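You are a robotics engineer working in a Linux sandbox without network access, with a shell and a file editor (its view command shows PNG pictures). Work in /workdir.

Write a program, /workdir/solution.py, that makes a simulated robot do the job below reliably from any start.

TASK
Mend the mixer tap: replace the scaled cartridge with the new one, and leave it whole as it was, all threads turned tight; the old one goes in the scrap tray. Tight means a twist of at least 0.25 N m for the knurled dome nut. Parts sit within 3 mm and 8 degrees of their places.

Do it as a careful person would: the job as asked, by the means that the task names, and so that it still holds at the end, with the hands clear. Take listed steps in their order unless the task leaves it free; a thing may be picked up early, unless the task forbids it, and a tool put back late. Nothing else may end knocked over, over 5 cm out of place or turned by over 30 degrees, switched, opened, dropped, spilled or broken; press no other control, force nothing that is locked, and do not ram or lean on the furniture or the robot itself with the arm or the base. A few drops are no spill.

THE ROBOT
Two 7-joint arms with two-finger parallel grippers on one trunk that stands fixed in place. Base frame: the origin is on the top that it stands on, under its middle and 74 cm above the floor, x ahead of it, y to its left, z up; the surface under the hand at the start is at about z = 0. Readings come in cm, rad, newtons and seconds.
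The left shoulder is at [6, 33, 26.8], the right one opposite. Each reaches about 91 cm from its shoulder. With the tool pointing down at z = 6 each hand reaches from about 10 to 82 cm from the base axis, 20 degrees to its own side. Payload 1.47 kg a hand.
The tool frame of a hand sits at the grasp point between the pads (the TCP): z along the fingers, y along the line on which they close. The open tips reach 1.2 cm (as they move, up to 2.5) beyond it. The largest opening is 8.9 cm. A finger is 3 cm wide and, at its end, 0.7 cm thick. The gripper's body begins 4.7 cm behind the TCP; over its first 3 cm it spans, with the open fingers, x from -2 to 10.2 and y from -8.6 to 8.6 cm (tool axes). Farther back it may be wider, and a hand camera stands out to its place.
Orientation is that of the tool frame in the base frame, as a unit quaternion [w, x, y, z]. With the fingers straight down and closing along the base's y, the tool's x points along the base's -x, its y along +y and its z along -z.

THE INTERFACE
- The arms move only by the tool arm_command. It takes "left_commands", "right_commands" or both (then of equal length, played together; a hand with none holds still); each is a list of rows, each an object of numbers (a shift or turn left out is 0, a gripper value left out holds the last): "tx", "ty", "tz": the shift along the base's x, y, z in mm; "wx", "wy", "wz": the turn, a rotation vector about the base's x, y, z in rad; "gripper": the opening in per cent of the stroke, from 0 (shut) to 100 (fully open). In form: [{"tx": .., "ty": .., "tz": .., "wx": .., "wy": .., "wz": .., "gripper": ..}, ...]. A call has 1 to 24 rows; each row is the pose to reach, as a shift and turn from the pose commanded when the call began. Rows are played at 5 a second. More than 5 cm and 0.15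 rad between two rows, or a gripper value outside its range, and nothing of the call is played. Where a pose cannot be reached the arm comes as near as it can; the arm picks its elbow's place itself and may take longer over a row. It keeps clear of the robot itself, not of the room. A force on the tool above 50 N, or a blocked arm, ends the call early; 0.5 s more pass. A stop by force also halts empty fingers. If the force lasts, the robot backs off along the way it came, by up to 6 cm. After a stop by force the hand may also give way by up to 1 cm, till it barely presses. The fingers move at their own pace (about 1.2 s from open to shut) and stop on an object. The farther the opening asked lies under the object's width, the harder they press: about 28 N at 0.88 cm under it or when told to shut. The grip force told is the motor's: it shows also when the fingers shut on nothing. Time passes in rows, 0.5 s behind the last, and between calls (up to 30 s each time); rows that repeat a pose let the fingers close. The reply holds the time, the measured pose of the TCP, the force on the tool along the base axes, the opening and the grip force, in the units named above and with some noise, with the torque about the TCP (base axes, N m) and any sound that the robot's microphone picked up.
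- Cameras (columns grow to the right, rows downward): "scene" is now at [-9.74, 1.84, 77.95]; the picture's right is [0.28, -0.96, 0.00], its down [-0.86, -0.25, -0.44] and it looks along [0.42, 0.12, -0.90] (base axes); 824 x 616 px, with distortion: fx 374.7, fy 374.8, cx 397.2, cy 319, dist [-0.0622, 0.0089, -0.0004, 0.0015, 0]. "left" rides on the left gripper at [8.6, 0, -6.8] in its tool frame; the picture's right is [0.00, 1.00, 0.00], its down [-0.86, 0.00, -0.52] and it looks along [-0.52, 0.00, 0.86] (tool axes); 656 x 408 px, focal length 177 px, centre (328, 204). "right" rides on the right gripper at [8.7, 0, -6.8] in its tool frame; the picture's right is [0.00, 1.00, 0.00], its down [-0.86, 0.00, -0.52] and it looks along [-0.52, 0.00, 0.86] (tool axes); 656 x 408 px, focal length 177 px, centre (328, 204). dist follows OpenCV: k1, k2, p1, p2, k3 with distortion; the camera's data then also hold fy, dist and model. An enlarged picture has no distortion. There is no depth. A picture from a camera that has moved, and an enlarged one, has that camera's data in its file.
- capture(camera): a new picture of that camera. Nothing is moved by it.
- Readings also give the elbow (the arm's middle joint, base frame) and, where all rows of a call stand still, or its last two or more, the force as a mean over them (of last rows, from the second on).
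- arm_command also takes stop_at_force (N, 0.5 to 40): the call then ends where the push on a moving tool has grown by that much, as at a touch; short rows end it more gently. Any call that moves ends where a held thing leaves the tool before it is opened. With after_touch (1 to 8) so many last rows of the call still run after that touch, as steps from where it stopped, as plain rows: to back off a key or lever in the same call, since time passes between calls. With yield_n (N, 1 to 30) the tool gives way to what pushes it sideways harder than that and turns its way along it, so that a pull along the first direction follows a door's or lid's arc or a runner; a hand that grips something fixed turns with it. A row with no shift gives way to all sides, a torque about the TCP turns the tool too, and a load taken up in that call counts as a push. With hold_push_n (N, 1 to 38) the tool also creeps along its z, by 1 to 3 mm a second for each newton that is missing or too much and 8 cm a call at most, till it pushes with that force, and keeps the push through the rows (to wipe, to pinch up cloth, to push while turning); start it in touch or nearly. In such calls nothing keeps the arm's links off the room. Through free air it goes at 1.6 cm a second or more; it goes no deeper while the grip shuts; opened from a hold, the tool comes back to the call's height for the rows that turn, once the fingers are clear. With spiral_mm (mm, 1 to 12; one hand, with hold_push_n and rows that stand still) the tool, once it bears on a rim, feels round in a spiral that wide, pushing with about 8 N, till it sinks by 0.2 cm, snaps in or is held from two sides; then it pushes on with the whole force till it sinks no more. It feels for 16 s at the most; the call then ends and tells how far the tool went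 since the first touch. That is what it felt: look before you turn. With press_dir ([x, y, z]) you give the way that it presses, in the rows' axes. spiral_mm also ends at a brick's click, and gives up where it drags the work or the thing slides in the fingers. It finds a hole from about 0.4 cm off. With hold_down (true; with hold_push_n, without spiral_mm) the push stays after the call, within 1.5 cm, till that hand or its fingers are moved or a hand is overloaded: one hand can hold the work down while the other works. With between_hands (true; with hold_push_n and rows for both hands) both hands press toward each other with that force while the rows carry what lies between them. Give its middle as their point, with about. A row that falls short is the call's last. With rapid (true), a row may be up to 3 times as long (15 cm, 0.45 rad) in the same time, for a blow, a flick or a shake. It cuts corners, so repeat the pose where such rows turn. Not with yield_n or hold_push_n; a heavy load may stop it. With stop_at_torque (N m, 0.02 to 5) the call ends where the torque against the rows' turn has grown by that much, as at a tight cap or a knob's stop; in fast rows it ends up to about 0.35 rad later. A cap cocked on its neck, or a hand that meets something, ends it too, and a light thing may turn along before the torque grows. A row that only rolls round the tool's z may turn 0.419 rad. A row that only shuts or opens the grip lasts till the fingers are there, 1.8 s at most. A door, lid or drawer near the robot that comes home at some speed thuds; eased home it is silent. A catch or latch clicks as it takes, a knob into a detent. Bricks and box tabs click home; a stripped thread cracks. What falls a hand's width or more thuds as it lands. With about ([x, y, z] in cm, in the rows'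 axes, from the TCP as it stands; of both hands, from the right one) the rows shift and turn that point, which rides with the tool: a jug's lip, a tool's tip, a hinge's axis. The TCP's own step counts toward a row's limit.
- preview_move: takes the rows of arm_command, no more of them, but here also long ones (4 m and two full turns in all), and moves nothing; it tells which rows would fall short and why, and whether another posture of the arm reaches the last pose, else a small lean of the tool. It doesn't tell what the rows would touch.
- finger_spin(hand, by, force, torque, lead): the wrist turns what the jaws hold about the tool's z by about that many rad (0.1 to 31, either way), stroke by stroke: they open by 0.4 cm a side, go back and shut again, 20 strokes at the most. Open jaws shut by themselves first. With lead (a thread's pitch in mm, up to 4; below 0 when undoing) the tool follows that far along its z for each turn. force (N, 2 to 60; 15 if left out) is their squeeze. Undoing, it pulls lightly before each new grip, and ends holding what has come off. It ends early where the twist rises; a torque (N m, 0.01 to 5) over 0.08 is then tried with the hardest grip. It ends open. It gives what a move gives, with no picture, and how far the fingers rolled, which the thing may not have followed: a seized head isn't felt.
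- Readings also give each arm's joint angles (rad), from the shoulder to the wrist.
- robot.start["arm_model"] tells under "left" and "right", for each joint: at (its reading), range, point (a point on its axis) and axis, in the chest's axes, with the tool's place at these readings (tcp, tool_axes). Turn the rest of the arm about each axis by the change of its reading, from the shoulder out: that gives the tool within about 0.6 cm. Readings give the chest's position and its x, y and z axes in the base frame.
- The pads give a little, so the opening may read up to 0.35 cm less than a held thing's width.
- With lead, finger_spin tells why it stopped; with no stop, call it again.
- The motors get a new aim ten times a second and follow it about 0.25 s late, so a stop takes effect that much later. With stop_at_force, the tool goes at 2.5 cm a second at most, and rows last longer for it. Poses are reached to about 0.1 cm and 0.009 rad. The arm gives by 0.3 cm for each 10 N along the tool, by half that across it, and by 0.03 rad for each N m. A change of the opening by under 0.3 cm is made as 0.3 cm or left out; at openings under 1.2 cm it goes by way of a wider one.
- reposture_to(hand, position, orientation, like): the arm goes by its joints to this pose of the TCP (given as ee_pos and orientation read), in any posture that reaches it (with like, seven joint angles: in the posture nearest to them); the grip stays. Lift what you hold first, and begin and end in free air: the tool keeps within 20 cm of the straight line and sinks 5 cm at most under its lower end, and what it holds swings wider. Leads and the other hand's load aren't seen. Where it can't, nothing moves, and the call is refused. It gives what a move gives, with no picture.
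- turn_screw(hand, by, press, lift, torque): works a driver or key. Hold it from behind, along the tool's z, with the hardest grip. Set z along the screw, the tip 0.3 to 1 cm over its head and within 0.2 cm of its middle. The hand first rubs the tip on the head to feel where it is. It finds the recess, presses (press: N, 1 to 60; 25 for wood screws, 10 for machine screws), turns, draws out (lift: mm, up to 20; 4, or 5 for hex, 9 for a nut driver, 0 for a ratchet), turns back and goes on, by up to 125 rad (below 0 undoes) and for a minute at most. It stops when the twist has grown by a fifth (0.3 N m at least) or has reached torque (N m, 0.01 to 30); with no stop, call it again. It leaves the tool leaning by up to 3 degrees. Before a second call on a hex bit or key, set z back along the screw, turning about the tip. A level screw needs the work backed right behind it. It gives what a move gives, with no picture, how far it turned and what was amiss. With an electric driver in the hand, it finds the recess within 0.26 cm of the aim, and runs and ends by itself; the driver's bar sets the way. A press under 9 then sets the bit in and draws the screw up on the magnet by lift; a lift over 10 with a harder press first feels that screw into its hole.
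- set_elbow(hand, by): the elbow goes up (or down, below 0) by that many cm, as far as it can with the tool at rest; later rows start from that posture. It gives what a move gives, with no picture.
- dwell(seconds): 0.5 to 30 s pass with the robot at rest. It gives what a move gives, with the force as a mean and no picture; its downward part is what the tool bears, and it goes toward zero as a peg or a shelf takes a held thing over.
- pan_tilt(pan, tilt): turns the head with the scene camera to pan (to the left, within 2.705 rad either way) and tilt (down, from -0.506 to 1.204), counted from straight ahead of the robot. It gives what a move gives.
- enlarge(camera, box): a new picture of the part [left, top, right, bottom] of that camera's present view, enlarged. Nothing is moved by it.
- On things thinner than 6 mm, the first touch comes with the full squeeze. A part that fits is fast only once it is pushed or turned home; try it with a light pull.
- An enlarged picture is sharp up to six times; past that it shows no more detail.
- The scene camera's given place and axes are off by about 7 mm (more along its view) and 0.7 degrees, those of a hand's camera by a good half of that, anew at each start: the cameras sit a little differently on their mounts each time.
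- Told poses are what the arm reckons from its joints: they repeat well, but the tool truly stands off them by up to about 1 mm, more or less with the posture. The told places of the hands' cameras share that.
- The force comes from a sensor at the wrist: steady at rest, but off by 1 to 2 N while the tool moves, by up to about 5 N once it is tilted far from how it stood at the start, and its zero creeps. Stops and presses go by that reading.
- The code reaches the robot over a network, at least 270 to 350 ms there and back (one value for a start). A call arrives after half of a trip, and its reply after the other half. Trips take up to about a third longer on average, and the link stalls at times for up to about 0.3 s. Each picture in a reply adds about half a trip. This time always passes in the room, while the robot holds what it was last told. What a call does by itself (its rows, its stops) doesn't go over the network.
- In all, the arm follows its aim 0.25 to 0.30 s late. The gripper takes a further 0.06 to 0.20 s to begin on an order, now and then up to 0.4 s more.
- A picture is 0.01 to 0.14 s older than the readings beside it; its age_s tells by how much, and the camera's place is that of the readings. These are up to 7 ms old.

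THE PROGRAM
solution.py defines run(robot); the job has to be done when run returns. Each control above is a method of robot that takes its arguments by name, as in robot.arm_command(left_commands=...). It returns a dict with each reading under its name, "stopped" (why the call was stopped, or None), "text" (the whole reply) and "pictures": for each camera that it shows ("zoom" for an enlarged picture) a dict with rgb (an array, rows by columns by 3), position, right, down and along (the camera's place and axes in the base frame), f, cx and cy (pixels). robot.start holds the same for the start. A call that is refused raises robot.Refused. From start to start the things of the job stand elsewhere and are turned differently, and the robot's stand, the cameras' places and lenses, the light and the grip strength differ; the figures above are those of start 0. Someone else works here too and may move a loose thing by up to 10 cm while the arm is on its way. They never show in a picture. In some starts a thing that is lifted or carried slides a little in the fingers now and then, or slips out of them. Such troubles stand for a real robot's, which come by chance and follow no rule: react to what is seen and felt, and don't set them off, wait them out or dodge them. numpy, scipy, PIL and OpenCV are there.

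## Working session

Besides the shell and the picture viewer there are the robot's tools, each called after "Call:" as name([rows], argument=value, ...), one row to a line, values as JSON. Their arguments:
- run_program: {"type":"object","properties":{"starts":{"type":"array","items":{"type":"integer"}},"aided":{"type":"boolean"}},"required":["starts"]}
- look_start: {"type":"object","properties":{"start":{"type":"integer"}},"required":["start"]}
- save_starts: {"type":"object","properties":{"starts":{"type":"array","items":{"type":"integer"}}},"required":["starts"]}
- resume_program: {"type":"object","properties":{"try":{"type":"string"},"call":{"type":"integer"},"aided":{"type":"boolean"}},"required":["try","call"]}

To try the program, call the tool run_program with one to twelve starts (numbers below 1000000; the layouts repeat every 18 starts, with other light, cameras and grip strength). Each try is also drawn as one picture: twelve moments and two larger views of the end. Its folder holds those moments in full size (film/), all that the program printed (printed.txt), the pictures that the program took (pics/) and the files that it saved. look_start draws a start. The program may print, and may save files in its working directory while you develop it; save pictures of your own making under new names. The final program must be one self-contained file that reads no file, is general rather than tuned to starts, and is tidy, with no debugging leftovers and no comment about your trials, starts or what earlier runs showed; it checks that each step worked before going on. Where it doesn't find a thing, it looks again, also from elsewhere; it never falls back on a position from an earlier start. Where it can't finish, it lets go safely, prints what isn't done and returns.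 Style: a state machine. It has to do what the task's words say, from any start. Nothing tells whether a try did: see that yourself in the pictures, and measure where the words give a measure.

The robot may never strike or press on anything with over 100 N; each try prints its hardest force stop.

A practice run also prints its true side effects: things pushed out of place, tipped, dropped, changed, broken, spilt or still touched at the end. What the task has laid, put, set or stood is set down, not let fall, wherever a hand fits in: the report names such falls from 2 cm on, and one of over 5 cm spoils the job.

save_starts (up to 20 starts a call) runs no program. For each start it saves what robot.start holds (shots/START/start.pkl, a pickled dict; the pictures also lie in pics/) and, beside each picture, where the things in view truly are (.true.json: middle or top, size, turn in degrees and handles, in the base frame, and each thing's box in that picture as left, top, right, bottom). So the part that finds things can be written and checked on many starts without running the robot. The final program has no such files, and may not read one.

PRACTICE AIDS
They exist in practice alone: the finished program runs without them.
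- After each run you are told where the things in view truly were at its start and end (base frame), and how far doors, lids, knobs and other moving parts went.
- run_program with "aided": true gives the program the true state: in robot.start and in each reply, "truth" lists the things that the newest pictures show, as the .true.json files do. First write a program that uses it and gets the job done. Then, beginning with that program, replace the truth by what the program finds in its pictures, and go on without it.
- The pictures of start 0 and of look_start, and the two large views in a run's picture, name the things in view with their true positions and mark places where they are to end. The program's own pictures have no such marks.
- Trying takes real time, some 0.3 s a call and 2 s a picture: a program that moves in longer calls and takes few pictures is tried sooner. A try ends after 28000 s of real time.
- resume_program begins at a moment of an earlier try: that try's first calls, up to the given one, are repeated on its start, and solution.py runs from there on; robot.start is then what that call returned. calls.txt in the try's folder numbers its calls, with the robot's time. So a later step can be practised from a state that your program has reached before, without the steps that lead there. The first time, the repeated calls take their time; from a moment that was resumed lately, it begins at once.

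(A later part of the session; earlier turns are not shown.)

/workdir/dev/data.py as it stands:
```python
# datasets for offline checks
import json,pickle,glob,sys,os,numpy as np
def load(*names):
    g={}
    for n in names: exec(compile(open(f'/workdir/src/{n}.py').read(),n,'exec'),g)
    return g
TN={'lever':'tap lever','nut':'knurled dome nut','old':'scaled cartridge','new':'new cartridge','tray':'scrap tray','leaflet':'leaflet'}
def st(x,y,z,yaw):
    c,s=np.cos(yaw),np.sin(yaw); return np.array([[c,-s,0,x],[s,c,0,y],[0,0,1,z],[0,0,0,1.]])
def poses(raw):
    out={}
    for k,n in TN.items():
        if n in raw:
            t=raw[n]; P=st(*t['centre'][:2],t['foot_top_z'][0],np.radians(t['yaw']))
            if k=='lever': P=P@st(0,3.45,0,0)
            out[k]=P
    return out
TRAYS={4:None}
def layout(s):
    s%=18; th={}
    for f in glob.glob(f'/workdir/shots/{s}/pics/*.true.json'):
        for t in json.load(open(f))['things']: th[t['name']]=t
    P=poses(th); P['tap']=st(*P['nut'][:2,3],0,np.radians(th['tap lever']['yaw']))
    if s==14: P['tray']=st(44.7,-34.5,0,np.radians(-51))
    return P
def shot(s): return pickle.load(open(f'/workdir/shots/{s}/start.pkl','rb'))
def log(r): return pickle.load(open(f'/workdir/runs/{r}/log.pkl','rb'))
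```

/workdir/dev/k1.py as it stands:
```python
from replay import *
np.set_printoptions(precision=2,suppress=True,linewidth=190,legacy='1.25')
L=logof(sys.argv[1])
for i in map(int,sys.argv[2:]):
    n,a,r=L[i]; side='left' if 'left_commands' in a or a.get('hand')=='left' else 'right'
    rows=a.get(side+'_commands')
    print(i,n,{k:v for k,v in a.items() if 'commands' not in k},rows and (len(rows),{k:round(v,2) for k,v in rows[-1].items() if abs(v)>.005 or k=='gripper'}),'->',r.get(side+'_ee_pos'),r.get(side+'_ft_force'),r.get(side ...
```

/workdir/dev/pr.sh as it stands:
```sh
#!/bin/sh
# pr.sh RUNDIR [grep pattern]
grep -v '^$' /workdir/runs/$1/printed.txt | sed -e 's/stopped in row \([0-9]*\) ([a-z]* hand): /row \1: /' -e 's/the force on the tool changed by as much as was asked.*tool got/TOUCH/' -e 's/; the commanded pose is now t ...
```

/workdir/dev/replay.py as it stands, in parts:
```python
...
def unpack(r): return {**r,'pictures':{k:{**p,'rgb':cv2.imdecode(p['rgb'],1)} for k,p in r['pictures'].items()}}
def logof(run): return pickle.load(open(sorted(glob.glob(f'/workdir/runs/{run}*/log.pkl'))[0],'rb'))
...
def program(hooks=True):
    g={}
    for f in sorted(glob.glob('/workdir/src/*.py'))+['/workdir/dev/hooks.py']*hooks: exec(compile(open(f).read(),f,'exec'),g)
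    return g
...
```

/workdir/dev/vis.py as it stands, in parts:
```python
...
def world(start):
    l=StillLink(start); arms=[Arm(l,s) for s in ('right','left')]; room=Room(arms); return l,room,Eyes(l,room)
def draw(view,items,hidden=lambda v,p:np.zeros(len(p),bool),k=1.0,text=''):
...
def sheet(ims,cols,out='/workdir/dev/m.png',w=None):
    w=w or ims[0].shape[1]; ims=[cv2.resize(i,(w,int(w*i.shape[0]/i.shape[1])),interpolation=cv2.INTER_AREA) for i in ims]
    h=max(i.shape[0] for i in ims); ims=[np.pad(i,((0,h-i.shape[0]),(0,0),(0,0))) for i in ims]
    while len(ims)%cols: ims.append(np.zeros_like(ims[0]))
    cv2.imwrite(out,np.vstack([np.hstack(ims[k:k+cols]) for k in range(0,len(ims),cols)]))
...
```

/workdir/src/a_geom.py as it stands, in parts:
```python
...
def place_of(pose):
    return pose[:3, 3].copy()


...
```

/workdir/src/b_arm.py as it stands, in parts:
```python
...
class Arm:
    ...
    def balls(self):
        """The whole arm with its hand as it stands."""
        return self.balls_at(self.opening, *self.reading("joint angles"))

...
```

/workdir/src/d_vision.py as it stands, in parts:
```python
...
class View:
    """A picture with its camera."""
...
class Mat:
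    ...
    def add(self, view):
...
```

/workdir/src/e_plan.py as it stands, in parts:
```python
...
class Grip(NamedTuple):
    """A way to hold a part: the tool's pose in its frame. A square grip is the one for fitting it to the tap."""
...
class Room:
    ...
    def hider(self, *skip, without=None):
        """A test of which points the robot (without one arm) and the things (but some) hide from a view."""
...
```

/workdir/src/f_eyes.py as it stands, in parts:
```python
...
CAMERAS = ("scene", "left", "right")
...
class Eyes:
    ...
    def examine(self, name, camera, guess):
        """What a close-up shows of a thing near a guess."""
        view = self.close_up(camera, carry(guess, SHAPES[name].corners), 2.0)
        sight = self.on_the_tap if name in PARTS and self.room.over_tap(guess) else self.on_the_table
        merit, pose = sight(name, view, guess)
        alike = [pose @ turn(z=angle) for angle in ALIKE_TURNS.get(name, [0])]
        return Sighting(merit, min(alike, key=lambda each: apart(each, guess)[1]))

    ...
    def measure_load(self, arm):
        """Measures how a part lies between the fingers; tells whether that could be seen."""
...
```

```bash
cd /workdir; for s in 2 13 17; do echo "== $s"; dev/pr.sh 021_start$s 'Setb|stroke|withst|preview|BAD|took|lowered' | grep -v examine | cut -c1-170; done
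```

```text
== 2
[54 t86]  right took lever lean 0 roll 0.2 w 3.81 square True
[65 t101]   lowered lever to [35.72 17.94  0.  ] left -0.05
[75 t117]  right took nut lean 0 roll -0.0 w 5.29 square True
[78 t120]    stroke done 2.40 of -2.4..2.4 turned 2.40 M [ 0.17  0.06 -0.06] F [-2.4 -0.9  0.2] j [ 0.35 -0.1  -2.32]
[86 t136]    stroke done 2.40 of -2.4..2.4 turned 7.20 M [-0.2  -0.16 -0.04] F [-3.6 -1.3  1.3] j [ 0.51 -0.16 -2.27]
[95 t154]    stroke done 2.40 of -2.4..2.4 turned 12.00 M [-0.02  0.02 -0.06] F [-2.9 -0.7  0.8] j [ 0.57 -0.17 -2.26]
[104 t173]    stroke done 2.40 of -2.4..2.4 turned 16.80 M [-0.04 -0.01 -0.06] F [-2.5 -0.1  0.4] j [ 0.56 -0.17 -2.26]
[113 t190]    stroke done 2.40 of -2.4..2.4 turned 21.60 M [-0.03 -0.01 -0.06] F [-2.8  0.2  0.9] j [ 0.55 -0.16 -2.27]
[122 t209]    stroke done 2.40 of -2.4..2.4 turned 26.40 M [ 0.02  0.07 -0.03] F [-2.2 -0.2  0.9] j [ 0.56 -0.17 -2.26]
[135 t231]   lowered nut to [30. -1.  0.] left 0.12
[145 t247]  right took old lean 15 roll 0.2 w 1.0 square False
[156 t264]   lowered old to [ 19.19 -15.99   0.37] left 0.06
[167 t279]  right took new lean 0 roll -0.9 w 1.0 square True
[175 t290]   lowered new to [18.1  15.05  7.7 ] left 2.06
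[203 t333]  right took nut lean 0 roll -0.1 w 5.29 square True
[213 t348]   lowered nut to [18.1  15.05  9.6 ] left 0.69
[222 t361]  right took nut lean 0 roll 0.3 w 5.29 square True
[225 t362]    stroke done -0.00 of -2.2..2.6 turned -0.00 M [-0.06  0.15 -0.02] F [-2.8 -0.1  0.7] j [ 0.08 -0.02 -0.24]
[226 t363]    stroke done -0.00 of -2.2..2.6 turned -0.00 M [-0.05  0.21 -0.02] F [-2.5 -0.2  0.6] j [ 0.08 -0.02 -0.24]
[227 t364]    stroke done -0.00 of -2.2..2.6 turned -0.00 M [-0.03  0.15 -0.02] F [-2.9 -0.3  0.5] j [ 0.08 -0.02 -0.24]
[228 t368]    stroke done 2.10 of -2.2..2.6 turned 2.10 M [-0.05 -0.05  0.04] F [-3.6 -0.4  0.3] j [-0.14  0.04  1.82]
[236 t387]    stroke done 2.10 of -2.2..2.6 turned 6.40 M [-0.07  0.    0.03] F [-3.  -0.3  0.3] j [-0.39  0.12  1.77]
[243 t404]    stroke done 2.10 of -2.2..2.6 turned 10.70 M [-0.05  0.02  0.04] F [-1.   0.2 -0.2] j [-0.48  0.14  1.75]
[251 t423]    stroke done 2.10 of -2.2..2.6 turned 15.00 M [-0.07  0.01  0.04] F [ 0.   0.3 -0.3] j [-0.42  0.12  1.77]
[258 t440]    stroke done 2.10 of -2.2..2.6 turned 19.30 M [ 0.24 -0.07  0.  ] F [-0.5 -1.4  3.4] j [-0.55  0.17  1.73]
[266 t459]    stroke done 2.10 of -2.2..2.6 turned 23.60 M [-0.43  0.23  0.04] F [-2.  -0.2  1. ] j [-0.42  0.13  1.76]
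[272 t472]    stroke done -0.73 of -2.2..2.6 turned 25.07 M [-0.01  0.09  0.03] F [0.2 0.3 0. ] j [-0.22  0.07 -1.02]
[273 t473]    stroke done -0.70 of -2.2..2.6 turned 25.10 M [-0.17 -0.11  0.01] F [ 0.3  0.7 -0.3] j [-0.22  0.07 -1.  ]
[274 t474]    stroke done -0.67 of -2.2..2.6 turned 25.13 M [-0.32  0.35  0.21] F [0.6 0.3 0.4] j [-0.23  0.07 -0.98]
[275 t475]    stroke done -0.64 of -2.2..2.6 turned 25.16 M [-0.01  0.11  0.36] F [ 0.2 -0.4  0.4] j [-0.23  0.07 -0.95]
[276 t476]    stroke done -0.61 of -2.2..2.6 turned 25.19 M [-0.2   0.07  0.29] F [ 0.5  0.4 -0.1] j [-0.23  0.07 -0.92]
[277 t477]    stroke done -0.58 of -2.2..2.6 turned 25.22 M [-0.02 -0.03  0.59] F [ 0.2  0.1 -0.2] j [-0.23  0.07 -0.89]
[278 t478]    stroke done -0.55 of -2.2..2.6 turned 25.25 M [-0.08 -0.09  0.59] F [ 0.1  0.8 -0.2] j [-0.23  0.07 -0.87]
The dome nut withstands 0.61 N m.
[290 t495]  right took lever lean 0 roll 0.0 w 3.81 square True
[299 t508]   lowered lever to [18.1  15.05 12.4 ] left 0.20
== 13
[51 t79]  right took lever lean 0 roll 1.3 w 3.8 square True
[62 t95]   lowered lever to [ 45.23 -19.92   0.  ] left -0.05
[72 t111]  right took nut lean 0 roll -0.3 w 5.2 square True
[75 t114]    stroke done 2.60 of -2.2..2.6 turned 2.60 M [ 0.4   0.23 -0.02] F [-4.  -1.8  2.3] j [-0.49 -0.33 -2.08]
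[84 t132]    stroke done 2.60 of -2.2..2.6 turned 7.40 M [0.02 0.07 0.04] F [-1.  -2.1  0.3] j [-0.91 -0.7  -1.79]
[93 t149]    stroke done 2.60 of -2.2..2.6 turned 12.20 M [ 0.09  0.2  -0.04] F [-1.3 -3.9  3.1] j [-0.91 -0.7  -1.78]
[102 t166]    stroke done 2.60 of -2.2..2.6 turned 17.00 M [-0.23  0.05  0.02] F [-0.2 -1.6  0.4] j [-0.9  -0.7  -1.78]
[111 t184]    stroke done 2.60 of -2.2..2.6 turned 21.80 M [-0.19  0.12 -0.02] F [ 0.  -2.1  0.9] j [-0.91 -0.7  -1.79]
[120 t202]    stroke done 2.60 of -2.2..2.6 turned 26.60 M [0.03 0.14 0.  ] F [-0.1 -0.3  0.5] j [-0.9  -0.7  -1.78]
[133 t226]   lowered nut to [ 36. -11.   0.] left -0.00
[144 t244]  right took old lean 0 roll 1.3 w 1.0 square True
[156 t262]   lowered old to [ 36.27 -39.36   0.38] left -0.04
[167 t278]  right took new lean 30 roll -0.0 w 1.0 square False
[177 t290]   lowered new to [ 52. -31.   0.] left 0.10
[188 t307]  right took new lean 0 roll -1.6 w 1.0 square True
[198 t325]   lowered new to [19.86 -8.43  7.7 ] left 1.88
[225 t366]  right took nut lean 0 roll -0.6 w 5.28 square True
[234 t381]   lowered nut to [19.86 -8.43  9.6 ] left 0.70
[244 t394]  right took nut lean 0 roll -0.3 w 5.28 square True
[247 t396]    stroke done 0.00 of -2.6..2.2 turned 0.00 M [0.   0.14 0.  ] F [0.9 0.  0.5] j [0.05 0.04 0.24]
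[248 t397]    stroke done 0.00 of -2.6..2.2 turned 0.00 M [-0.01  0.15  0.  ] F [0.9 0.1 0.7] j [0.05 0.04 0.24]
[249 t398]    stroke done 0.00 of -2.6..2.2 turned 0.00 M [ 0.02  0.15 -0.01] F [0.9 0.  0.5] j [0.05 0.04 0.24]
[250 t401]    stroke done 1.70 of -2.6..2.2 turned 1.70 M [-0.08  0.22  0.05] F [-1.5 -2.2  0.5] j [0.39 0.27 1.76]
[258 t421]    stroke done 1.70 of -2.6..2.2 turned 6.00 M [ 0.21 -0.09  0.02] F [-3.3 -1.   3.7] j [0.83 0.63 1.48]
[266 t440]    stroke done 1.70 of -2.6..2.2 turned 10.30 M [ 0.11 -0.03  0.04] F [-4.1 -2.5  2.2] j [0.84 0.63 1.48]
[274 t458]    stroke done 1.70 of -2.6..2.2 turned 14.60 M [0.12 0.12 0.03] F [-4.3 -1.8  1.7] j [0.83 0.62 1.48]
[282 t476]    stroke done 1.70 of -2.6..2.2 turned 18.90 M [-0.25  0.45  0.04] F [-1.9  1.3  1.2] j [0.83 0.63 1.48]
[290 t495]    stroke done 1.70 of -2.6..2.2 turned 23.20 M [ 0.25 -0.07 -0.03] F [-3.2 -1.3  0.2] j [0.84 0.63 1.48]
[297 t510]    stroke done -0.77 of -2.6..2.2 turned 25.03 M [ 0.06  0.21 -0.19] F [ 0.6 -0.1  0.2] j [ 0.35  0.24 -0.69]
[298 t511]    stroke done -0.74 of -2.6..2.2 turned 25.06 M [0.07 0.34 0.61] F [ 1.9 -0.6  0.4] j [ 0.36  0.24 -0.68]
[299 t512]    stroke done -0.71 of -2.6..2.2 turned 25.09 M [0.   0.18 0.69] F [-1.8  0.4  0.9] j [ 0.36  0.24 -0.66]
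[300 t513]    stroke done -0.68 of -2.6..2.2 turned 25.12 M [0.   0.18 0.67] F [-1.6  0.5  0.3] j [ 0.36  0.25 -0.63]
The dome nut withstands 0.67 N m.
[311 t530]  right took lever lean 0 roll -0.0 w 3.8 square True
[321 t544]   lowered lever to [19.86 -8.43 12.4 ] left 1.50
== 17
[54 t90]  left took lever lean 0 roll -0.5 w 3.8 square True
[64 t104]   lowered lever to [31.41 11.22  0.  ] left -0.07
[73 t119]  left took nut lean 0 roll -0.5 w 5.2 square True
[76 t122]    stroke done 2.80 of -2.0..2.8 turned 2.80 M [-0.16  0.02  0.04] F [ 1.2 -1.1  0.1] j [0.65 0.52 1.93]
[85 t140]    stroke done 2.80 of -2.0..2.8 turned 7.60 M [0.14 0.33 0.03] F [ 1.8 -1.4 -1. ] j [0.92 0.79 1.7 ]
[94 t158]    stroke done 2.80 of -2.0..2.8 turned 12.40 M [-0.15 -0.16  0.02] F [-1.   2.6  3.3] j [0.93 0.79 1.69]
[103 t176]    stroke done 2.80 of -2.0..2.8 turned 17.20 M [-0.12 -0.12  0.04] F [0.1 1.9 1.6] j [0.93 0.8  1.68]
[112 t194]    stroke done 2.80 of -2.0..2.8 turned 22.00 M [-0.09  0.03  0.01] F [0.9 0.9 1.5] j [0.92 0.79 1.68]
[121 t211]    stroke done 2.80 of -2.0..2.8 turned 26.80 M [-0.02  0.02 -0.01] F [ 0.1  0.1 -0.1] j [0.92 0.79 1.69]
[132 t231]   lowered nut to [34. 25.  0.] left -0.02
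[142 t247]  left took old lean 0 roll -0.5 w 1.0 square True
[157 t268]   lowered old to [ 23.5  -18.92   0.34] left 0.04
[171 t286]  left took new lean 0 roll 0.8 w 1.0 square True
[180 t299]   lowered new to [17.99 10.02  7.7 ] left 1.87
[215 t350]  left took nut lean 0 roll -0.6 w 5.28 square True
[224 t366]   lowered nut to [17.99 10.02  9.6 ] left 0.60
[233 t379]  left took nut lean 0 roll -0.5 w 5.28 square True
[236 t381]    stroke done 0.00 of -2.8..2.0 turned 0.00 M [-0.05  0.07  0.01] F [0.5 0.4 0.5] j [-0.07 -0.05 -0.45]
[237 t382]    stroke done 0.00 of -2.8..2.0 turned 0.00 M [0.   0.06 0.01] F [0.4 0.1 0.5] j [-0.07 -0.05 -0.45]
[238 t383]    stroke done 0.00 of -2.8..2.0 turned 0.00 M [-0.06  0.06  0.01] F [0.4 0.4 0.5] j [-0.07 -0.05 -0.45]
[239 t386]    stroke done 1.50 of -2.8..2.0 turned 1.50 M [0.31 0.   0.02] F [ 6.3 -6.   0.4] j [-0.39 -0.31 -1.75]
[247 t406]    stroke done 1.50 of -2.8..2.0 turned 5.80 M [ 0.05  0.06 -0.02] F [ 0.1 -0.3  1.1] j [-0.89 -0.75 -1.39]
[254 t424]    stroke done 1.50 of -2.8..2.0 turned 10.10 M [-0.03  0.11  0.05] F [0.8 0.4 3.8] j [-0.83 -0.68 -1.45]
[262 t443]    stroke done 1.50 of -2.8..2.0 turned 14.40 M [ 0.05  0.05 -0.03] F [ 0.5 -0.6  0.2] j [-0.89 -0.75 -1.4 ]
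[269 t461]    stroke done 1.50 of -2.8..2.0 turned 18.70 M [-0.44  0.1   0.04] F [-0.4  2.1  1.5] j [-0.83 -0.69 -1.45]
[277 t480]    stroke done 1.50 of -2.8..2.0 turned 23.00 M [-0.48  0.    0.03] F [0.  1.9 1.2] j [-0.89 -0.75 -1.4 ]
[283 t494]    stroke done -0.74 of -2.8..2.0 turned 25.06 M [ 0.03  0.   -0.39] F [0.1 0.5 0.4] j [-0.38 -0.3   0.48]
[284 t495]    stroke done -0.71 of -2.8..2.0 turned 25.09 M [-0.02 -0.01  0.48] F [-0.6  0.1  0.2] j [-0.38 -0.29  0.48]
[285 t496]    stroke done -0.68 of -2.8..2.0 turned 25.12 M [-0.04  0.02  0.52] F [-0.2 -0.3  0.2] j [-0.38 -0.3   0.45]
[286 t497]    stroke done -0.65 of -2.8..2.0 turned 25.15 M [-0.06  0.08  0.47] F [ 0.3 -0.4 -0.1] j [-0.39 -0.3   0.42]
The dome nut withstands 0.47 N m.
[297 t514]  left took lever lean 0 roll -0.0 w 3.8 square True
[305 t526]   lowered lever to [17.99 10.02 12.4 ] left 0.05
```

```bash
cd /workdir; ls -la --time-style=full-iso runs/ | tail -8; ls -la --time-style=full-iso runs/021_start2 | head; dev/pr.sh 016_start5 'Setb|load|took|left the' | cut -c1-170; dev/pr.sh 018_start1 'Setb|load|took|left the' | cut -c1-170
```

```text
drwxr-xr-x  4 agent agent 4096 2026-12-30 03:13:28.976134207 +0000 018_start15
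drwxr-xr-x  4 agent agent 4096 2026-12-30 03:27:39.752170091 +0000 018_start16
drwxr-xr-x  4 agent agent 4096 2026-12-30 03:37:10.992194185 +0000 019_start5
drwxr-xr-x  4 agent agent 4096 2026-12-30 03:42:11.316206852 +0000 020_start5
drwxr-xr-x  4 agent agent 4096 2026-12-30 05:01:32.624407676 +0000 021_start0
drwxr-xr-x  4 agent agent 4096 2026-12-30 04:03:33.700260941 +0000 021_start13
drwxr-xr-x  4 agent agent 4096 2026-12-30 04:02:49.864259092 +0000 021_start17
drwxr-xr-x  4 agent agent 4096 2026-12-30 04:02:33.116258386 +0000 021_start2
total 18176
drwxr-xr-x  4 agent agent     4096 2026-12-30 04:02:33.116258386 +0000 .
drwxr-xr-x 34 agent agent     4096 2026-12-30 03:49:27.949180058 +0000 ..
-rw-r--r--  1 agent agent     7722 1970-01-01 00:00:00.000000000 +0000 calls.txt
drwxr-xr-x  2 agent agent     4096 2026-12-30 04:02:32.988258381 +0000 film
-rw-r--r--  1 agent agent  1395629 1970-01-01 00:00:00.000000000 +0000 film.png
-rw-r--r--  1 agent agent 17062518 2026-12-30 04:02:07.272257296 +0000 log.pkl
drwxr-xr-x  2 agent agent     4096 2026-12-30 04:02:03.218916659 +0000 pics
-rw-r--r--  1 agent agent    12511 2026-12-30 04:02:07.276009321 +0000 printed.txt
-rw-r--r--  1 agent agent     9179 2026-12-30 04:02:07.276009321 +0000 seen.pkl
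[46 t77]  right took lever lean 0 roll 0.8 w 3.81 square True
[55 t88]   load lever seen True at [25.49  6.03  7.49] yaw -27 tilt 0 | err [ 0.02  0.02 -0.12] -0deg truetilt 0
[68 t111]  right took nut lean 0 roll -0.0 w 5.29 square True
[81 t314]   load nut seen True at [36.12  3.18  7.5 ] yaw 5 tilt 0 | err [ 0.02  0.07 -0.02] -0deg truetilt 1
[94 t340]  right took old lean 23 roll 0.6 w 1.0 square False
[103 t354]   load old seen True at [ 17.1  -47.38   6.92] yaw -142 tilt 3 | err [-0.01  0.01 -0.16] -0deg truetilt 0
[117 t378]  right took new lean 0 roll 1.4 w 1.0 square True
[123 t386]   load new seen True at [ 23.02 -15.12  12.05] yaw -180 tilt 1 | err [0.02 0.11 0.03] 0deg truetilt 1
[153 t444]  right took nut lean 0 roll -0.1 w 5.29 square True
[158 t450]   load nut seen True at [ 23.01 -15.07  15.52] yaw 0 tilt 0 | err [ 0.11  0.04 -0.09] 0deg truetilt 0
[172 t472]  right took nut lean 0 roll -0.0 w 5.24 square True
[187 t600]  right took lever lean 0 roll 0.0 w 3.81 square True
[193 t608]   load lever seen True at [ 23.01 -14.9   15.55] yaw -4 tilt 2 | err [-0.05  0.14  0.27] -0deg truetilt 2
[46 t86]  left took lever lean 0 roll 1.1 w 3.8 square True
[54 t96]   load lever seen True at [49.43 35.16  7.43] yaw -87 tilt 0 | err [ 0.03  0.   -0.07] -0deg truetilt 0
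[67 t118]  left took nut lean 0 roll 0.1 w 5.28 square True
Setback in undoing the dome nut: the dome nut is still on its thread.
[81 t394]  left took nut lean 0 roll 0.1 w 5.28 square True
[90 t457]   load nut seen True at [34.   45.04  7.41] yaw 128 tilt 0 | err [ 0.1   0.04 -0.  ] -0deg truetilt 1
[103 t481]  left took old lean 0 roll 1.1 w 1.0 square True
[111 t493]   load old seen True at [21.03 10.55  7.63] yaw -176 tilt 0 | err [ 0.03  0.04 -0.18] -0deg truetilt 1
[134 t530]  left took new lean 15 roll 0.7 w 1.0 square False
[141 t537]   load new seen True at [45.8  46.95  7.16] yaw 19 tilt 3 | err [-0.04  0.01 -0.03] 0deg truetilt 0
[156 t562]  left took new lean 0 roll 1.5 w 1.0 square True
[162 t570]   load new seen True at [33.95 22.6  12.18] yaw -45 tilt 0 | err [ 0.04  0.   -0.03] 0deg truetilt 0
[191 t617]  left took nut lean 1 roll -0.1 w 5.28 square True
[197 t626]   load nut seen True at [33.93 22.56 15.62] yaw 105 tilt 0 | err [0.03 0.06 0.02] -0deg truetilt 1
[209 t645]  left took nut lean 0 roll 0.1 w 5.28 square True
[224 t774]  left took lever lean 0 roll 0.0 w 3.8 square True
[230 t782]   load lever seen True at [33.88 22.54 15.65] yaw -46 tilt 0 | err [ 0.05  0.06 -0.05] -1deg truetilt 0
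```

```bash
cd /workdir; cat dev/vis.py; cat dev/e3.py | head -40; cat > dev/k3.py <<'E'
from replay import *
np.set_printoptions(precision=2,suppress=True,linewidth=190,legacy='1.25')
L=logof(sys.argv[1]); g=program(False)
class R: start=unpack(L[0][2])
link=g['Link'](R); arms=[g['Arm'](link,s) for s in('right','left')]
for i in map(int,sys.argv[2:]):
    link.now=L[i][2]; a,b=arms[0].balls(),arms[1].balls()
    d=np.linalg.norm(a[:,None,:3]-b[:,:3],axis=2)-a[:,3:]-b[:,3]; k=np.unravel_index(d.argmin(),d.shape)
    print(i,'gap',d.min(),k,len(a),a[k[0]],b[k[1]],link.now['left_joint angles'],link.now['right_joint angles'],link.now['left_elbow'],link.now['left_ee_pos'])
E
cd dev; python k3.py 021_start0 104 108 109 110 111
```

```text
import sys,time; sys.path.insert(0,'/workdir/dev')
from data import *
globals().update(load(*[os.path.basename(f)[:-3] for f in sorted(glob.glob('/workdir/src/*.py'))]))
np.set_printoptions(precision=2,suppress=True,linewidth=190,legacy='1.25')
class StillLink:
    def __init__(s,start): s.now=start; s.pictures=dict(start['pictures']); s.sounds=[]
def world(start):
    l=StillLink(start); arms=[Arm(l,s) for s in ('right','left')]; room=Room(arms); return l,room,Eyes(l,room)
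def draw(view,items,hidden=lambda v,p:np.zeros(len(p),bool),k=1.0,text=''):
    im=cv2.resize(np.ascontiguousarray(view.rgb[...,::-1]),None,fx=k,fy=k,interpolation=cv2.INTER_CUBIC)
    for n,P in items:
        sh=SHAPES[n] if isinstance(n,str) else n
        p,t=sh.edges(carry(inverse(P),view.eye)); p=carry(P,p); t=t@P[:3,:3].T
        if not len(p): continue
        ok=~hidden(view,p)
        for u in view.project(p[ok]): cv2.circle(im,tuple(np.round(((u+.5)*k-.5)*16).astype(int).clip(-30000,30000)),int(16*1.2),(0,255,255),-1,cv2.LINE_AA,4)
    cv2.putText(im,text,(3,16),cv2.FONT_HERSHEY_SIMPLEX,0.6,(255,0,255),2)
    return im
def sheet(ims,cols,out='/workdir/dev/m.png',w=None):
    w=w or ims[0].shape[1]; ims=[cv2.resize(i,(w,int(w*i.shape[0]/i.shape[1])),interpolation=cv2.INTER_AREA) for i in ims]
    h=max(i.shape[0] for i in ims); ims=[np.pad(i,((0,h-i.shape[0]),(0,0),(0,0))) for i in ims]
    while len(ims)%cols: ims.append(np.zeros_like(ims[0]))
    cv2.imwrite(out,np.vstack([np.hstack(ims[k:k+cols]) for k in range(0,len(ims),cols)]))
def err(n,P,T):
    d=min((inverse(T)@P@turn(z=a) for a in ALIKE_TURNS.get(n,[0,np.pi] if n=='tray' else [0])),key=lambda d:np.linalg.norm(rotvec_of(d)))
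    return f"{carry(P,SHAPES[n].middle)-carry(T,SHAPES[n].middle)}{np.degrees(rotvec_of(d)).round(0)}"
from vis import *
cal=pickle.load(open('/workdir/dev/cal0.pkl','rb')); ims=[]
for r in cal:
    C,T=cal[r]; s=int(r.split('start')[1]); l,room,eyes=world(shot(s)); L=log(r); arm=room.arms[0]
    room.poses={'tap':T}; shots=[]
    for e in L:
        if e['tag'].startswith('tap'): l.now=e['now']; shots.append((View(e['pic']),room.hider('tap')))
    eyes.calibrate('right',SHAPES['whole'],shots); K=eyes.corrections['right']
    for i,e in enumerate(L):
        w=e['tag'].split()
        if w[0] not in('over','carried'): continue
        n=w[1]; l.now=e['now']; v=View(e['pic'],K); tool=v.told@inverse(eyes.mounts['right']); P=tool@inverse(e['grip']); h=room.hider(n); o=''; fr=tool@shift(z=1.3)
        tw=.03*(n=='lever')
        for mo in ((0,0,0,0,0,0),(0,0,.3,0,0,0),(.15,0,0,0,0,0),(0,0,0,0,.05,0),(0,0,0,0,.1,0)):
            Q=moved(P,np.array(mo,float),fr); o+=' |'
            for sp in ((.04,.02,.04,0,.005,tw),(.04,.02,.4,0,.005,tw),(.25,.04,.25,.01,.08,tw)):
                f=Fit(SHAPES[n],v,Q,sp,h,fr); Q=f.pose; o+=f' {f.support:.2f}'
        print(r[4:].ljust(8),e['tag'].ljust(14),o)
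104 gap 1.2668064246367097 (69, 8) 78 [12.61 23.03 26.93  1.9 ] [ 4.06 25.74 26.77  5.8 ] [0.26, -1.073, -0.592, 2.154, -0.55, 1.923, 0.791] [0.939, 0.574, 0.527, 1.641, -0.332, 1.016, -0.344] [-16.09, 41.91, 44.59] [19.03, 55.47, 37.99]
108 gap 1.1626865961913797 (74, 5) 78 [15.25 33.14 22.35  2.3 ] [ 5.99 32.99 22.31  5.8 ] [0.26, -1.073, -0.593, 2.154, -0.55, 1.923, 0.791] [0.925, 0.536, 0.545, 1.613, -0.304, 1.073, -0.365] [-16.09, 41.91, 44.59] [19.03, 55.48, 37.99]
109 gap 1.6675546246827109 (63, 5) 78 [13.   28.06 19.67  1.5 ] [ 5.99 32.99 22.31  5.8 ] [0.26, -1.073, -0.592, 2.154, -0.55, 1.923, 0.791] [1.031, 0.51, 0.408, 1.613, -0.225, 1.061, 0.374] [-16.09, 41.91, 44.59] [19.03, 55.47, 37.99]
110 gap 1.3063076339550106 (63, 5) 78 [12.97 28.01 21.59  1.5 ] [ 5.99 32.99 22.31  5.8 ] [0.26, -1.073, -0.592, 2.154, -0.55, 1.923, 0.791] [1.028, 0.489, 0.415, 1.588, -0.215, 1.105, 0.365] [-16.09, 41.91, 44.59] [19.03, 55.48, 37.99]
111 gap 1.119596887405403 (63, 5) 78 [12.83 28.09 22.05  1.5 ] [ 5.99 32.99 22.31  5.8 ] [0.26, -1.073, -0.592, 2.154, -0.55, 1.923, 0.791] [1.03, 0.487, 0.417, 1.578, -0.213, 1.117, 0.365] [-16.09, 41.91, 44.59] [19.03, 55.47, 37.99]
```

```bash
cd /workdir/dev; cat > k4.py <<'E'
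from replay import *
np.set_printoptions(precision=2,suppress=True,linewidth=190,legacy='1.25')
L=logof(sys.argv[1]); side=sys.argv[2]
for i in range(int(sys.argv[3]),int(sys.argv[4])):
    n,a,r=L[i]
    if side+'_joint angles' in r:
        rows=a.get(side+'_commands')
        print(i,n[:5],f"t{r['t']:.1f}",rows and (len(rows),{k:round(v,2) for k,v in rows[-1].items() if abs(v)>.005 or k=='gripper'}),r[side+'_joint angles'],r[side+'_ee_pos'],r[side+'_elbow'])
E
python k4.py 021_start13 right 72 96; python k4.py 021_start17 left 238 257
```

```text
74 arm_c t114.0 (7, {'tz': 0.62, 'wz': 2.6}) [1.515, -0.557, -0.492, 2.826, -0.333, 0.85, -2.084] [19.76, -8.49, 12.21] [7.8, -44.69, 54.09]
75 arm_c t115.3 (9, {'tz': 9.0}) [1.513, -0.559, -0.49, 2.827, -0.333, 0.848, -2.079] [19.76, -8.49, 12.2] [7.8, -44.69, 54.09]
76 arm_c t116.3 (1, {'tx': 1.04, 'ty': 0.62, 'tz': 0.2, 'wy': -0.01}) [1.51, -0.557, -0.483, 2.827, -0.335, 0.848, -2.068] [19.76, -8.49, 12.19] [7.71, -44.6, 54.09]
77 arm_c t118.8 (1, {'gripper': 79.21}) [1.51, -0.555, -0.482, 2.827, -0.337, 0.848, -2.066] [19.75, -8.48, 12.18] [7.7, -44.61, 54.19]
78 arm_c t119.8 (1, {'tz': 30.0}) [1.501, -0.632, -0.449, 2.78, -0.323, 0.962, -2.068] [19.95, -8.38, 15.26] [7.3, -46.58, 53.29]
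79 arm_c t123.0 (12, {'wz': -4.8}) [0.553, -0.641, 0.503, 2.773, 0.36, 0.974, 2.182] [19.94, -8.33, 15.23] [-7.1, -38.1, 53.02]
80 repos t124.6 None [1.021, -0.576, 0.033, 2.789, 0.028, 0.925, 2.449] [19.88, -8.48, 15.21] [-0.19, -42.7, 54.19]
81 arm_c t126.6 (3, {'tz': -30.0}) [1.011, -0.504, 0.047, 2.84, 0.037, 0.803, 2.443] [19.86, -8.48, 12.16] [0.71, -41.0, 54.98]
82 arm_c t128.8 (1, {'gripper': 0.0}) [1.012, -0.504, 0.047, 2.84, 0.037, 0.805, 2.443] [19.81, -8.46, 12.2] [0.71, -41.0, 54.98]
83 arm_c t132.2 (13, {'tz': 1.15, 'wz': 4.8}) [1.929, -0.768, -0.909, 2.793, -0.702, 1.011, -1.789] [19.78, -8.47, 12.31] [16.21, -48.41, 50.1]
84 arm_c t133.1 (9, {'tz': 9.0}) [1.929, -0.764, -0.906, 2.793, -0.702, 1.011, -1.784] [19.78, -8.46, 12.3] [16.19, -48.39, 50.19]
85 arm_c t134.1 (1, {'tx': 0.84, 'ty': 0.32, 'tz': 0.35}) [1.929, -0.763, -0.909, 2.791, -0.696, 1.009, -1.784] [19.79, -8.46, 12.3] [16.2, -48.32, 50.2]
86 arm_c t135.6 (1, {'gripper': 79.21}) [1.932, -0.757, -0.913, 2.786, -0.696, 1.009, -1.787] [20.0, -8.4, 12.31] [16.19, -48.21, 50.31]
87 arm_c t136.6 (1, {'tz': 30.0}) [1.911, -0.822, -0.831, 2.744, -0.642, 1.119, -1.798] [19.93, -8.44, 15.29] [15.99, -49.59, 49.39]
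88 arm_c t140.0 (13, {'wz': -4.8}) [0.956, -0.569, 0.099, 2.779, 0.066, 0.937, 2.419] [19.97, -8.41, 15.36] [-1.02, -41.99, 54.29]
89 repos t141.1 None [1.025, -0.569, 0.031, 2.78, 0.021, 0.934, 2.45] [19.94, -8.43, 15.34] [0.01, -42.6, 54.3]
90 arm_c t143.1 (3, {'tz': -30.0}) [1.018, -0.508, 0.044, 2.838, 0.028, 0.808, 2.449] [19.83, -8.42, 12.29] [0.69, -41.09, 54.98]
91 arm_c t145.3 (1, {'gripper': 0.0}) [1.019, -0.51, 0.044, 2.838, 0.03, 0.81, 2.449] [19.79, -8.44, 12.31] [0.7, -41.11, 54.91]
92 arm_c t148.7 (13, {'tz': 1.15, 'wz': 4.8}) [1.93, -0.77, -0.906, 2.789, -0.7, 1.018, -1.784] [19.82, -8.47, 12.42] [16.2, -48.4, 50.11]
93 arm_c t150.2 (9, {'tz': 9.0}) [1.934, -0.763, -0.906, 2.786, -0.695, 1.019, -1.782] [19.83, -8.46, 12.42] [16.2, -48.27, 50.2]
94 arm_c t151.2 (1, {'tx': 0.34, 'ty': 0.32, 'tz': 0.29, 'wx': 0.01}) [1.929, -0.766, -0.902, 2.791, -0.7, 1.016, -1.78] [19.82, -8.47, 12.41] [16.2, -48.39, 50.19]
95 arm_c t152.8 (1, {'gripper': 79.21}) [1.923, -0.773, -0.906, 2.794, -0.703, 1.007, -1.784] [19.88, -8.37, 12.39] [16.09, -48.6, 50.01]
238 arm_c t386.2 (10, {'tz': -0.36, 'wz': -1.5}) [1.447, -0.667, -0.389, 2.889, -0.309, 0.901, -1.754] [18.05, 10.02, 12.81] [6.2, 47.42, 52.8]
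239 arm_c t387.6 (1, {'gripper': 79.21}) [1.447, -0.672, -0.394, 2.892, -0.304, 0.904, -1.761] [17.96, 10.08, 12.8] [6.21, 47.59, 52.71]
240 arm_c t388.7 (1, {'tz': 30.0}) [1.466, -0.745, -0.382, 2.838, -0.295, 1.026, -1.749] [17.93, 10.13, 15.76] [6.21, 49.42, 51.59]
241 arm_c t392.0 (11, {'wz': 4.3}) [0.543, -0.785, 0.545, 2.819, 0.426, 1.075, 1.955] [17.96, 10.05, 15.77] [-10.41, 39.7, 50.7]
242 repos t393.8 None [1.121, -0.691, -0.033, 2.843, -0.023, 0.988, 2.33] [17.98, 10.05, 15.72] [-0.22, 46.21, 52.7]
243 arm_c t395.9 (3, {'tz': -30.0}) [1.11, -0.628, -0.024, 2.899, -0.016, 0.867, 2.323] [17.99, 10.06, 12.8] [0.3, 44.69, 53.61]
244 arm_c t398.1 (1, {'gripper': 0.0}) [1.108, -0.625, -0.019, 2.896, -0.017, 0.871, 2.328] [18.02, 10.03, 12.83] [0.29, 44.6, 53.61]
245 arm_c t403.0 (20, {'tz': -0.71, 'wz': -2.97}) [1.688, -0.747, -0.648, 2.873, -0.517, 0.967, -0.251] [17.99, 9.93, 12.74] [11.09, 49.4, 51.09]
246 arm_c t405.7 (9, {'tz': -0.32, 'wz': -1.33}) [1.941, -0.909, -0.885, 2.845, -0.749, 1.114, -1.391] [17.94, 9.97, 12.71] [17.4, 51.19, 47.39]
247 arm_c t407.4 (1, {'gripper': 79.21}) [1.941, -0.909, -0.885, 2.845, -0.749, 1.112, -1.391] [17.94, 9.97, 12.7] [17.4, 51.19, 47.39]
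248 arm_c t408.5 (1, {'tz': 30.0}) [1.93, -0.962, -0.803, 2.8, -0.681, 1.213, -1.407] [17.94, 10.05, 15.63] [17.29, 52.18, 46.59]
249 arm_c t411.6 (11, {'wz': 4.3}) [1.038, -0.684, 0.054, 2.841, 0.04, 0.988, 2.288] [17.95, 10.01, 15.62] [-1.57, 45.3, 52.81]
250 arm_c t413.8 (3, {'tz': -30.0}) [1.035, -0.621, 0.061, 2.896, 0.047, 0.871, 2.279] [17.96, 10.08, 12.72] [-0.8, 43.79, 53.71]
251 arm_c t416.0 (1, {'gripper': 0.0}) [1.033, -0.623, 0.061, 2.896, 0.045, 0.869, 2.279] [18.01, 10.06, 12.76] [-0.8, 43.88, 53.7]
252 arm_c t420.9 (20, {'tz': -0.71, 'wz': -2.97}) [1.611, -0.71, -0.567, 2.88, -0.447, 0.935, -0.307] [18.0, 9.97, 12.69] [9.39, 48.6, 51.91]
253 arm_c t423.6 (9, {'tz': -0.32, 'wz': -1.33}) [1.873, -0.85, -0.826, 2.854, -0.682, 1.061, -1.449] [17.96, 10.01, 12.66] [15.52, 50.61, 48.83]
254 arm_c t425.5 (1, {'gripper': 79.21}) [1.873, -0.852, -0.827, 2.854, -0.682, 1.061, -1.452] [17.95, 10.01, 12.65] [15.49, 50.7, 48.8]
255 arm_c t426.7 (1, {'tz': 30.0}) [1.861, -0.909, -0.75, 2.808, -0.621, 1.166, -1.457] [17.98, 10.07, 15.54] [15.4, 51.9, 47.8]
256 arm_c t429.8 (11, {'wz': 4.3}) [0.963, -0.688, 0.126, 2.843, 0.098, 0.986, 2.238] [17.98, 10.09, 15.51] [-2.89, 44.62, 52.7]
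```

```bash
cd /workdir/dev; cat > k5.py <<'E'
# k5.py RUN idx.. : draws the examined sighting at these log indexes
from vis import *
import replay
L=replay.logof(sys.argv[1]); S=pickle.load(open(glob.glob(f'/workdir/runs/{sys.argv[1]}*/seen.pkl')[0],'rb'))
def state(i):
    kind,n,args,poses,held,corr,pics=max((s for s in S if s[1]<i and s[0]!='seek'),key=lambda s:s[1])
    l,room,eyes=world(replay.unpack(L[0][2])); l.now=[e[2] for e in L[:n] if 'left_ee_pos' in e[2]][-1]
    room.poses=dict(poses); eyes.corrections=dict(corr)
    for a in room.arms: a.held,h=held[a.side]; a.hold=h and Grip(*h)
    for c in CAMERAS: room.mat.add(View(replay.unpack(L[0][2])['pictures'][c]))
    l.call=lambda name,**k: replay.unpack(L[i-1][2])
    l.pictures={c:replay.unpack([e[2] for e in L[:i] if c in e[2]['pictures']][-1])['pictures'][c] for c in CAMERAS}
    return kind,args,room,eyes,list(replay.unpack(L[i-1][2])['pictures'].values())[0]
if __name__=='__main__':
    ims=[]
    for i in map(int,sys.argv[2:]):
        kind,args,room,eyes,pic=state(i)
        if kind=='examine':
            n,c,g=args; s=eyes.examine(n,c,g); v=View(pic,eyes.corrections[c]); print(i,n,c,s.merit,place_of(s.pose))
            ims.append(draw(v,[(n,s.pose)]+[(k,p) for k,p in room.poses.items() if k=='leaflet'],room.hider(n,'leaflet'),text=f'{i} {n} {c} {s.merit:.2f}'))
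        else:
            arm=eyes.arms[args[0]]; ok=eyes.measure_load(arm); v=View(pic,eyes.corrections[arm.side]); ims.append(draw(v,[(arm.held,arm.load_pose)],room.hider(arm.held),text=f'{i} load {ok}'))
    sheet(ims,min(3,len(ims)),w=620)
E
python k5.py 021_start0 142 143 144 153 205 206
```

```text
142 nut scene 0.40233657 [22.8  27.67  3.56]
143 nut scene 0.57541114 [38.73 14.37  2.61]
144 nut left 0.3424994 [27.39 53.09  2.62]
153 nut right 0.35394734 [15.27  5.98  2.74]
205 old right 0.36222386 [13.1 10.2  0. ]
206 old right 0.18789276 [37.48 16.76  1.73]
```

View /workdir/dev/m.png

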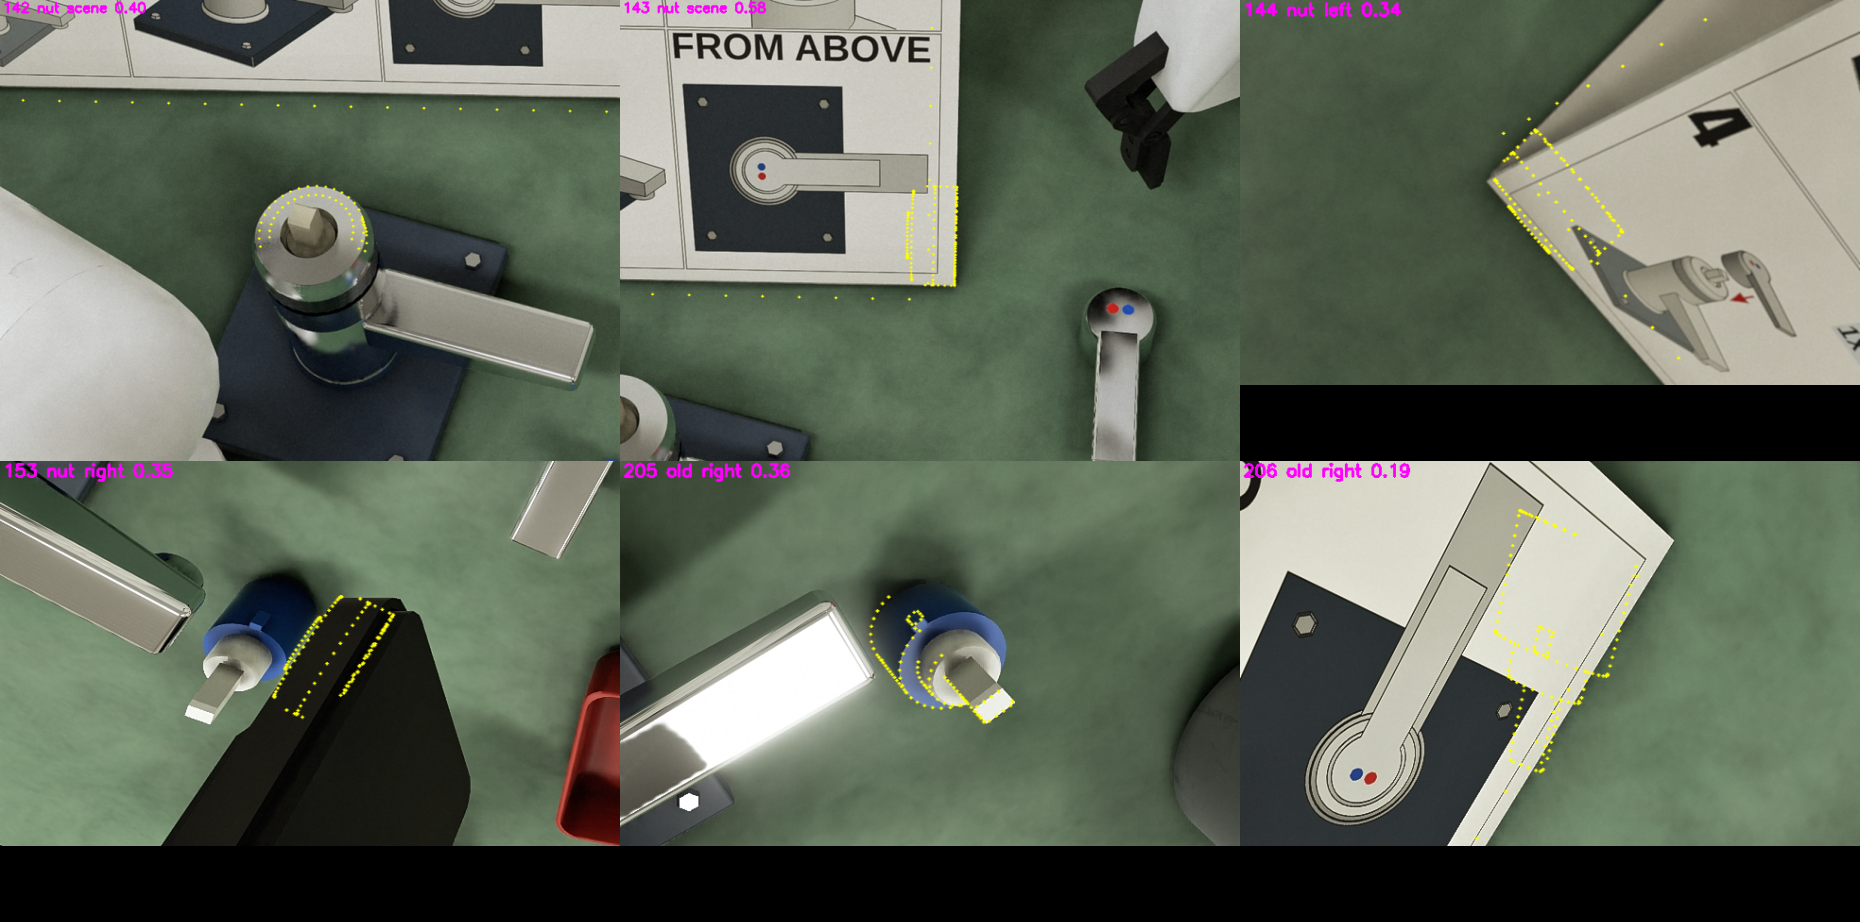

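```bash
cd /workdir; dev/pr.sh 021_start13 | sed -n '/fit_lever/,/latch/p'; cd dev; python k1.py 021_start13 317 318 319 320 321 322 323 | cut -c1-300; python - <<'E'
from replay import *
L=logof('021_start13'); print(L[321][2]['text'])
E
```

```text
[303 t516] == fit_lever cpu 24
[308 t523]   examine lever right merit 0.91 at [ 45.38 -19.86   0.  ] yaw -72 tilt 0 | err [ 0.15  0.06 -0.  ] 0deg truetilt 0
[311 t530]  right took lever lean 0 roll -0.0 w 3.8 square True
[318 t540]   load lever seen True at [19.81 -8.48 15.73] yaw 46 tilt 0 | err [-0.15  0.14  0.03] -0deg truetilt 0
[321 t544]     right stopped: row 5: TOUCH p [19.8, -8.37, 16.57] F [-0.3, 0.9, -1.5] w 3.8
[321 t544]   lowered lever to [19.86 -8.43 12.4 ] left 1.50
[322 t547]     right stopped: row 3: it sank and bears again, or is held from two sides p [19.72, -8.36, 15.24] F [0.9, 0.1, 0.8] w 3.8
[325 t550]   examine lever right merit 0.88 at [19.81 -8.42 12.54] yaw 45 tilt 1 | err [-0.04  0.07  0.11] 0deg truetilt 1
[325 t550] == latch_lever cpu 25
317 enlarge {'camera': 'right', 'box': [189.98308736741438, 193.53723935917515, 474.27123139341364, 370.35059722900394]} None -> None None None None
318 arm_command {} (1, {'tx': -0.19, 'ty': 0.09, 'wz': -0.01}) -> [19.81, -8.46, 18.39] [0.9, 0.4, -0.9] [-0.03, 0.17, 0.0] 3.8
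319 arm_command {} (1, {'tz': -9.67}) -> [19.87, -8.38, 17.45] [0.8, 0.2, -0.7] [0.0, 0.15, -0.01] 3.8
320 arm_command {'stop_at_force': 4} (12, {'tz': -34.0}) -> [19.8, -8.37, 16.57] [-0.3, 0.9, -1.5] [0.02, 0.2, 0.0] 3.8
321 arm_command {'hold_push_n': 8, 'spiral_mm': 3} (3, {}) -> [19.72, -8.36, 15.24] [0.9, 0.1, 0.8] [-0.03, 0.2, 0.0] 3.8
322 arm_command {} (1, {'gripper': 62.92}) -> [19.72, -8.36, 15.24] [0.7, 0.3, 0.3] [-0.04, 0.12, 0.01] 5.6
323 arm_command {} (3, {'tx': -0.23, 'ty': 0.39, 'tz': 45.0}) -> [19.73, -8.37, 19.78] [1.0, 0.3, 0.0] [-0.03, 0.16, 0.0] 5.6
t: 547.2
left_ee_pos: [32.01, 32.97, 38.02]
left_orientation: [0.002, 1.0, 0.0, -0.001]
left_ft_force: [-0.3, 0.2, 0.3]
left_mean force: [-0.12, 0.22, 0.24]
left_moment: [-0.02, -0.05, -0.01]
left_grip_width: 8.88
left_grasp_force: 0.1
left_joint angles: [0.01, -0.71, -0.007, 2.206, -0.002, 1.648, 0.005]
left_elbow: [-9.09, 33.21, 52.39]
right_ee_pos: [19.72, -8.36, 15.24]
right_orientation: [0.004, 0.387, 0.922, -0.003]
right_ft_force: [0.9, 0.1, 0.8]
right_mean force: [-0.84, 0.3, 3.17]
right_moment: [-0.03, 0.2, 0.0]
right_grip_width: 3.8
right_grasp_force: 27.4
right_joint angles: [1.042, -0.569, 0.026, 2.782, 0.007, 0.932, -1.286]
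right_elbow: [0.21, -42.69, 54.29]
right joints allow a turn about the tool's z of: [5.236, -2.793]
the right tool went since the first touch: [-0.09, -0.03, -1.16]
chest position: [-0.0, -0.01, 26.81]
chest axes: [[1.0, 0.0, 0.0], [0.0, 1.0, 0.0], [0.0, 0.0, 1.0]]
head pan, tilt: [-0.567, 1.051]
stopped in row 3 (right hand): it sank and bears again, or is held from two sides; the commanded pose is now the measured one
```

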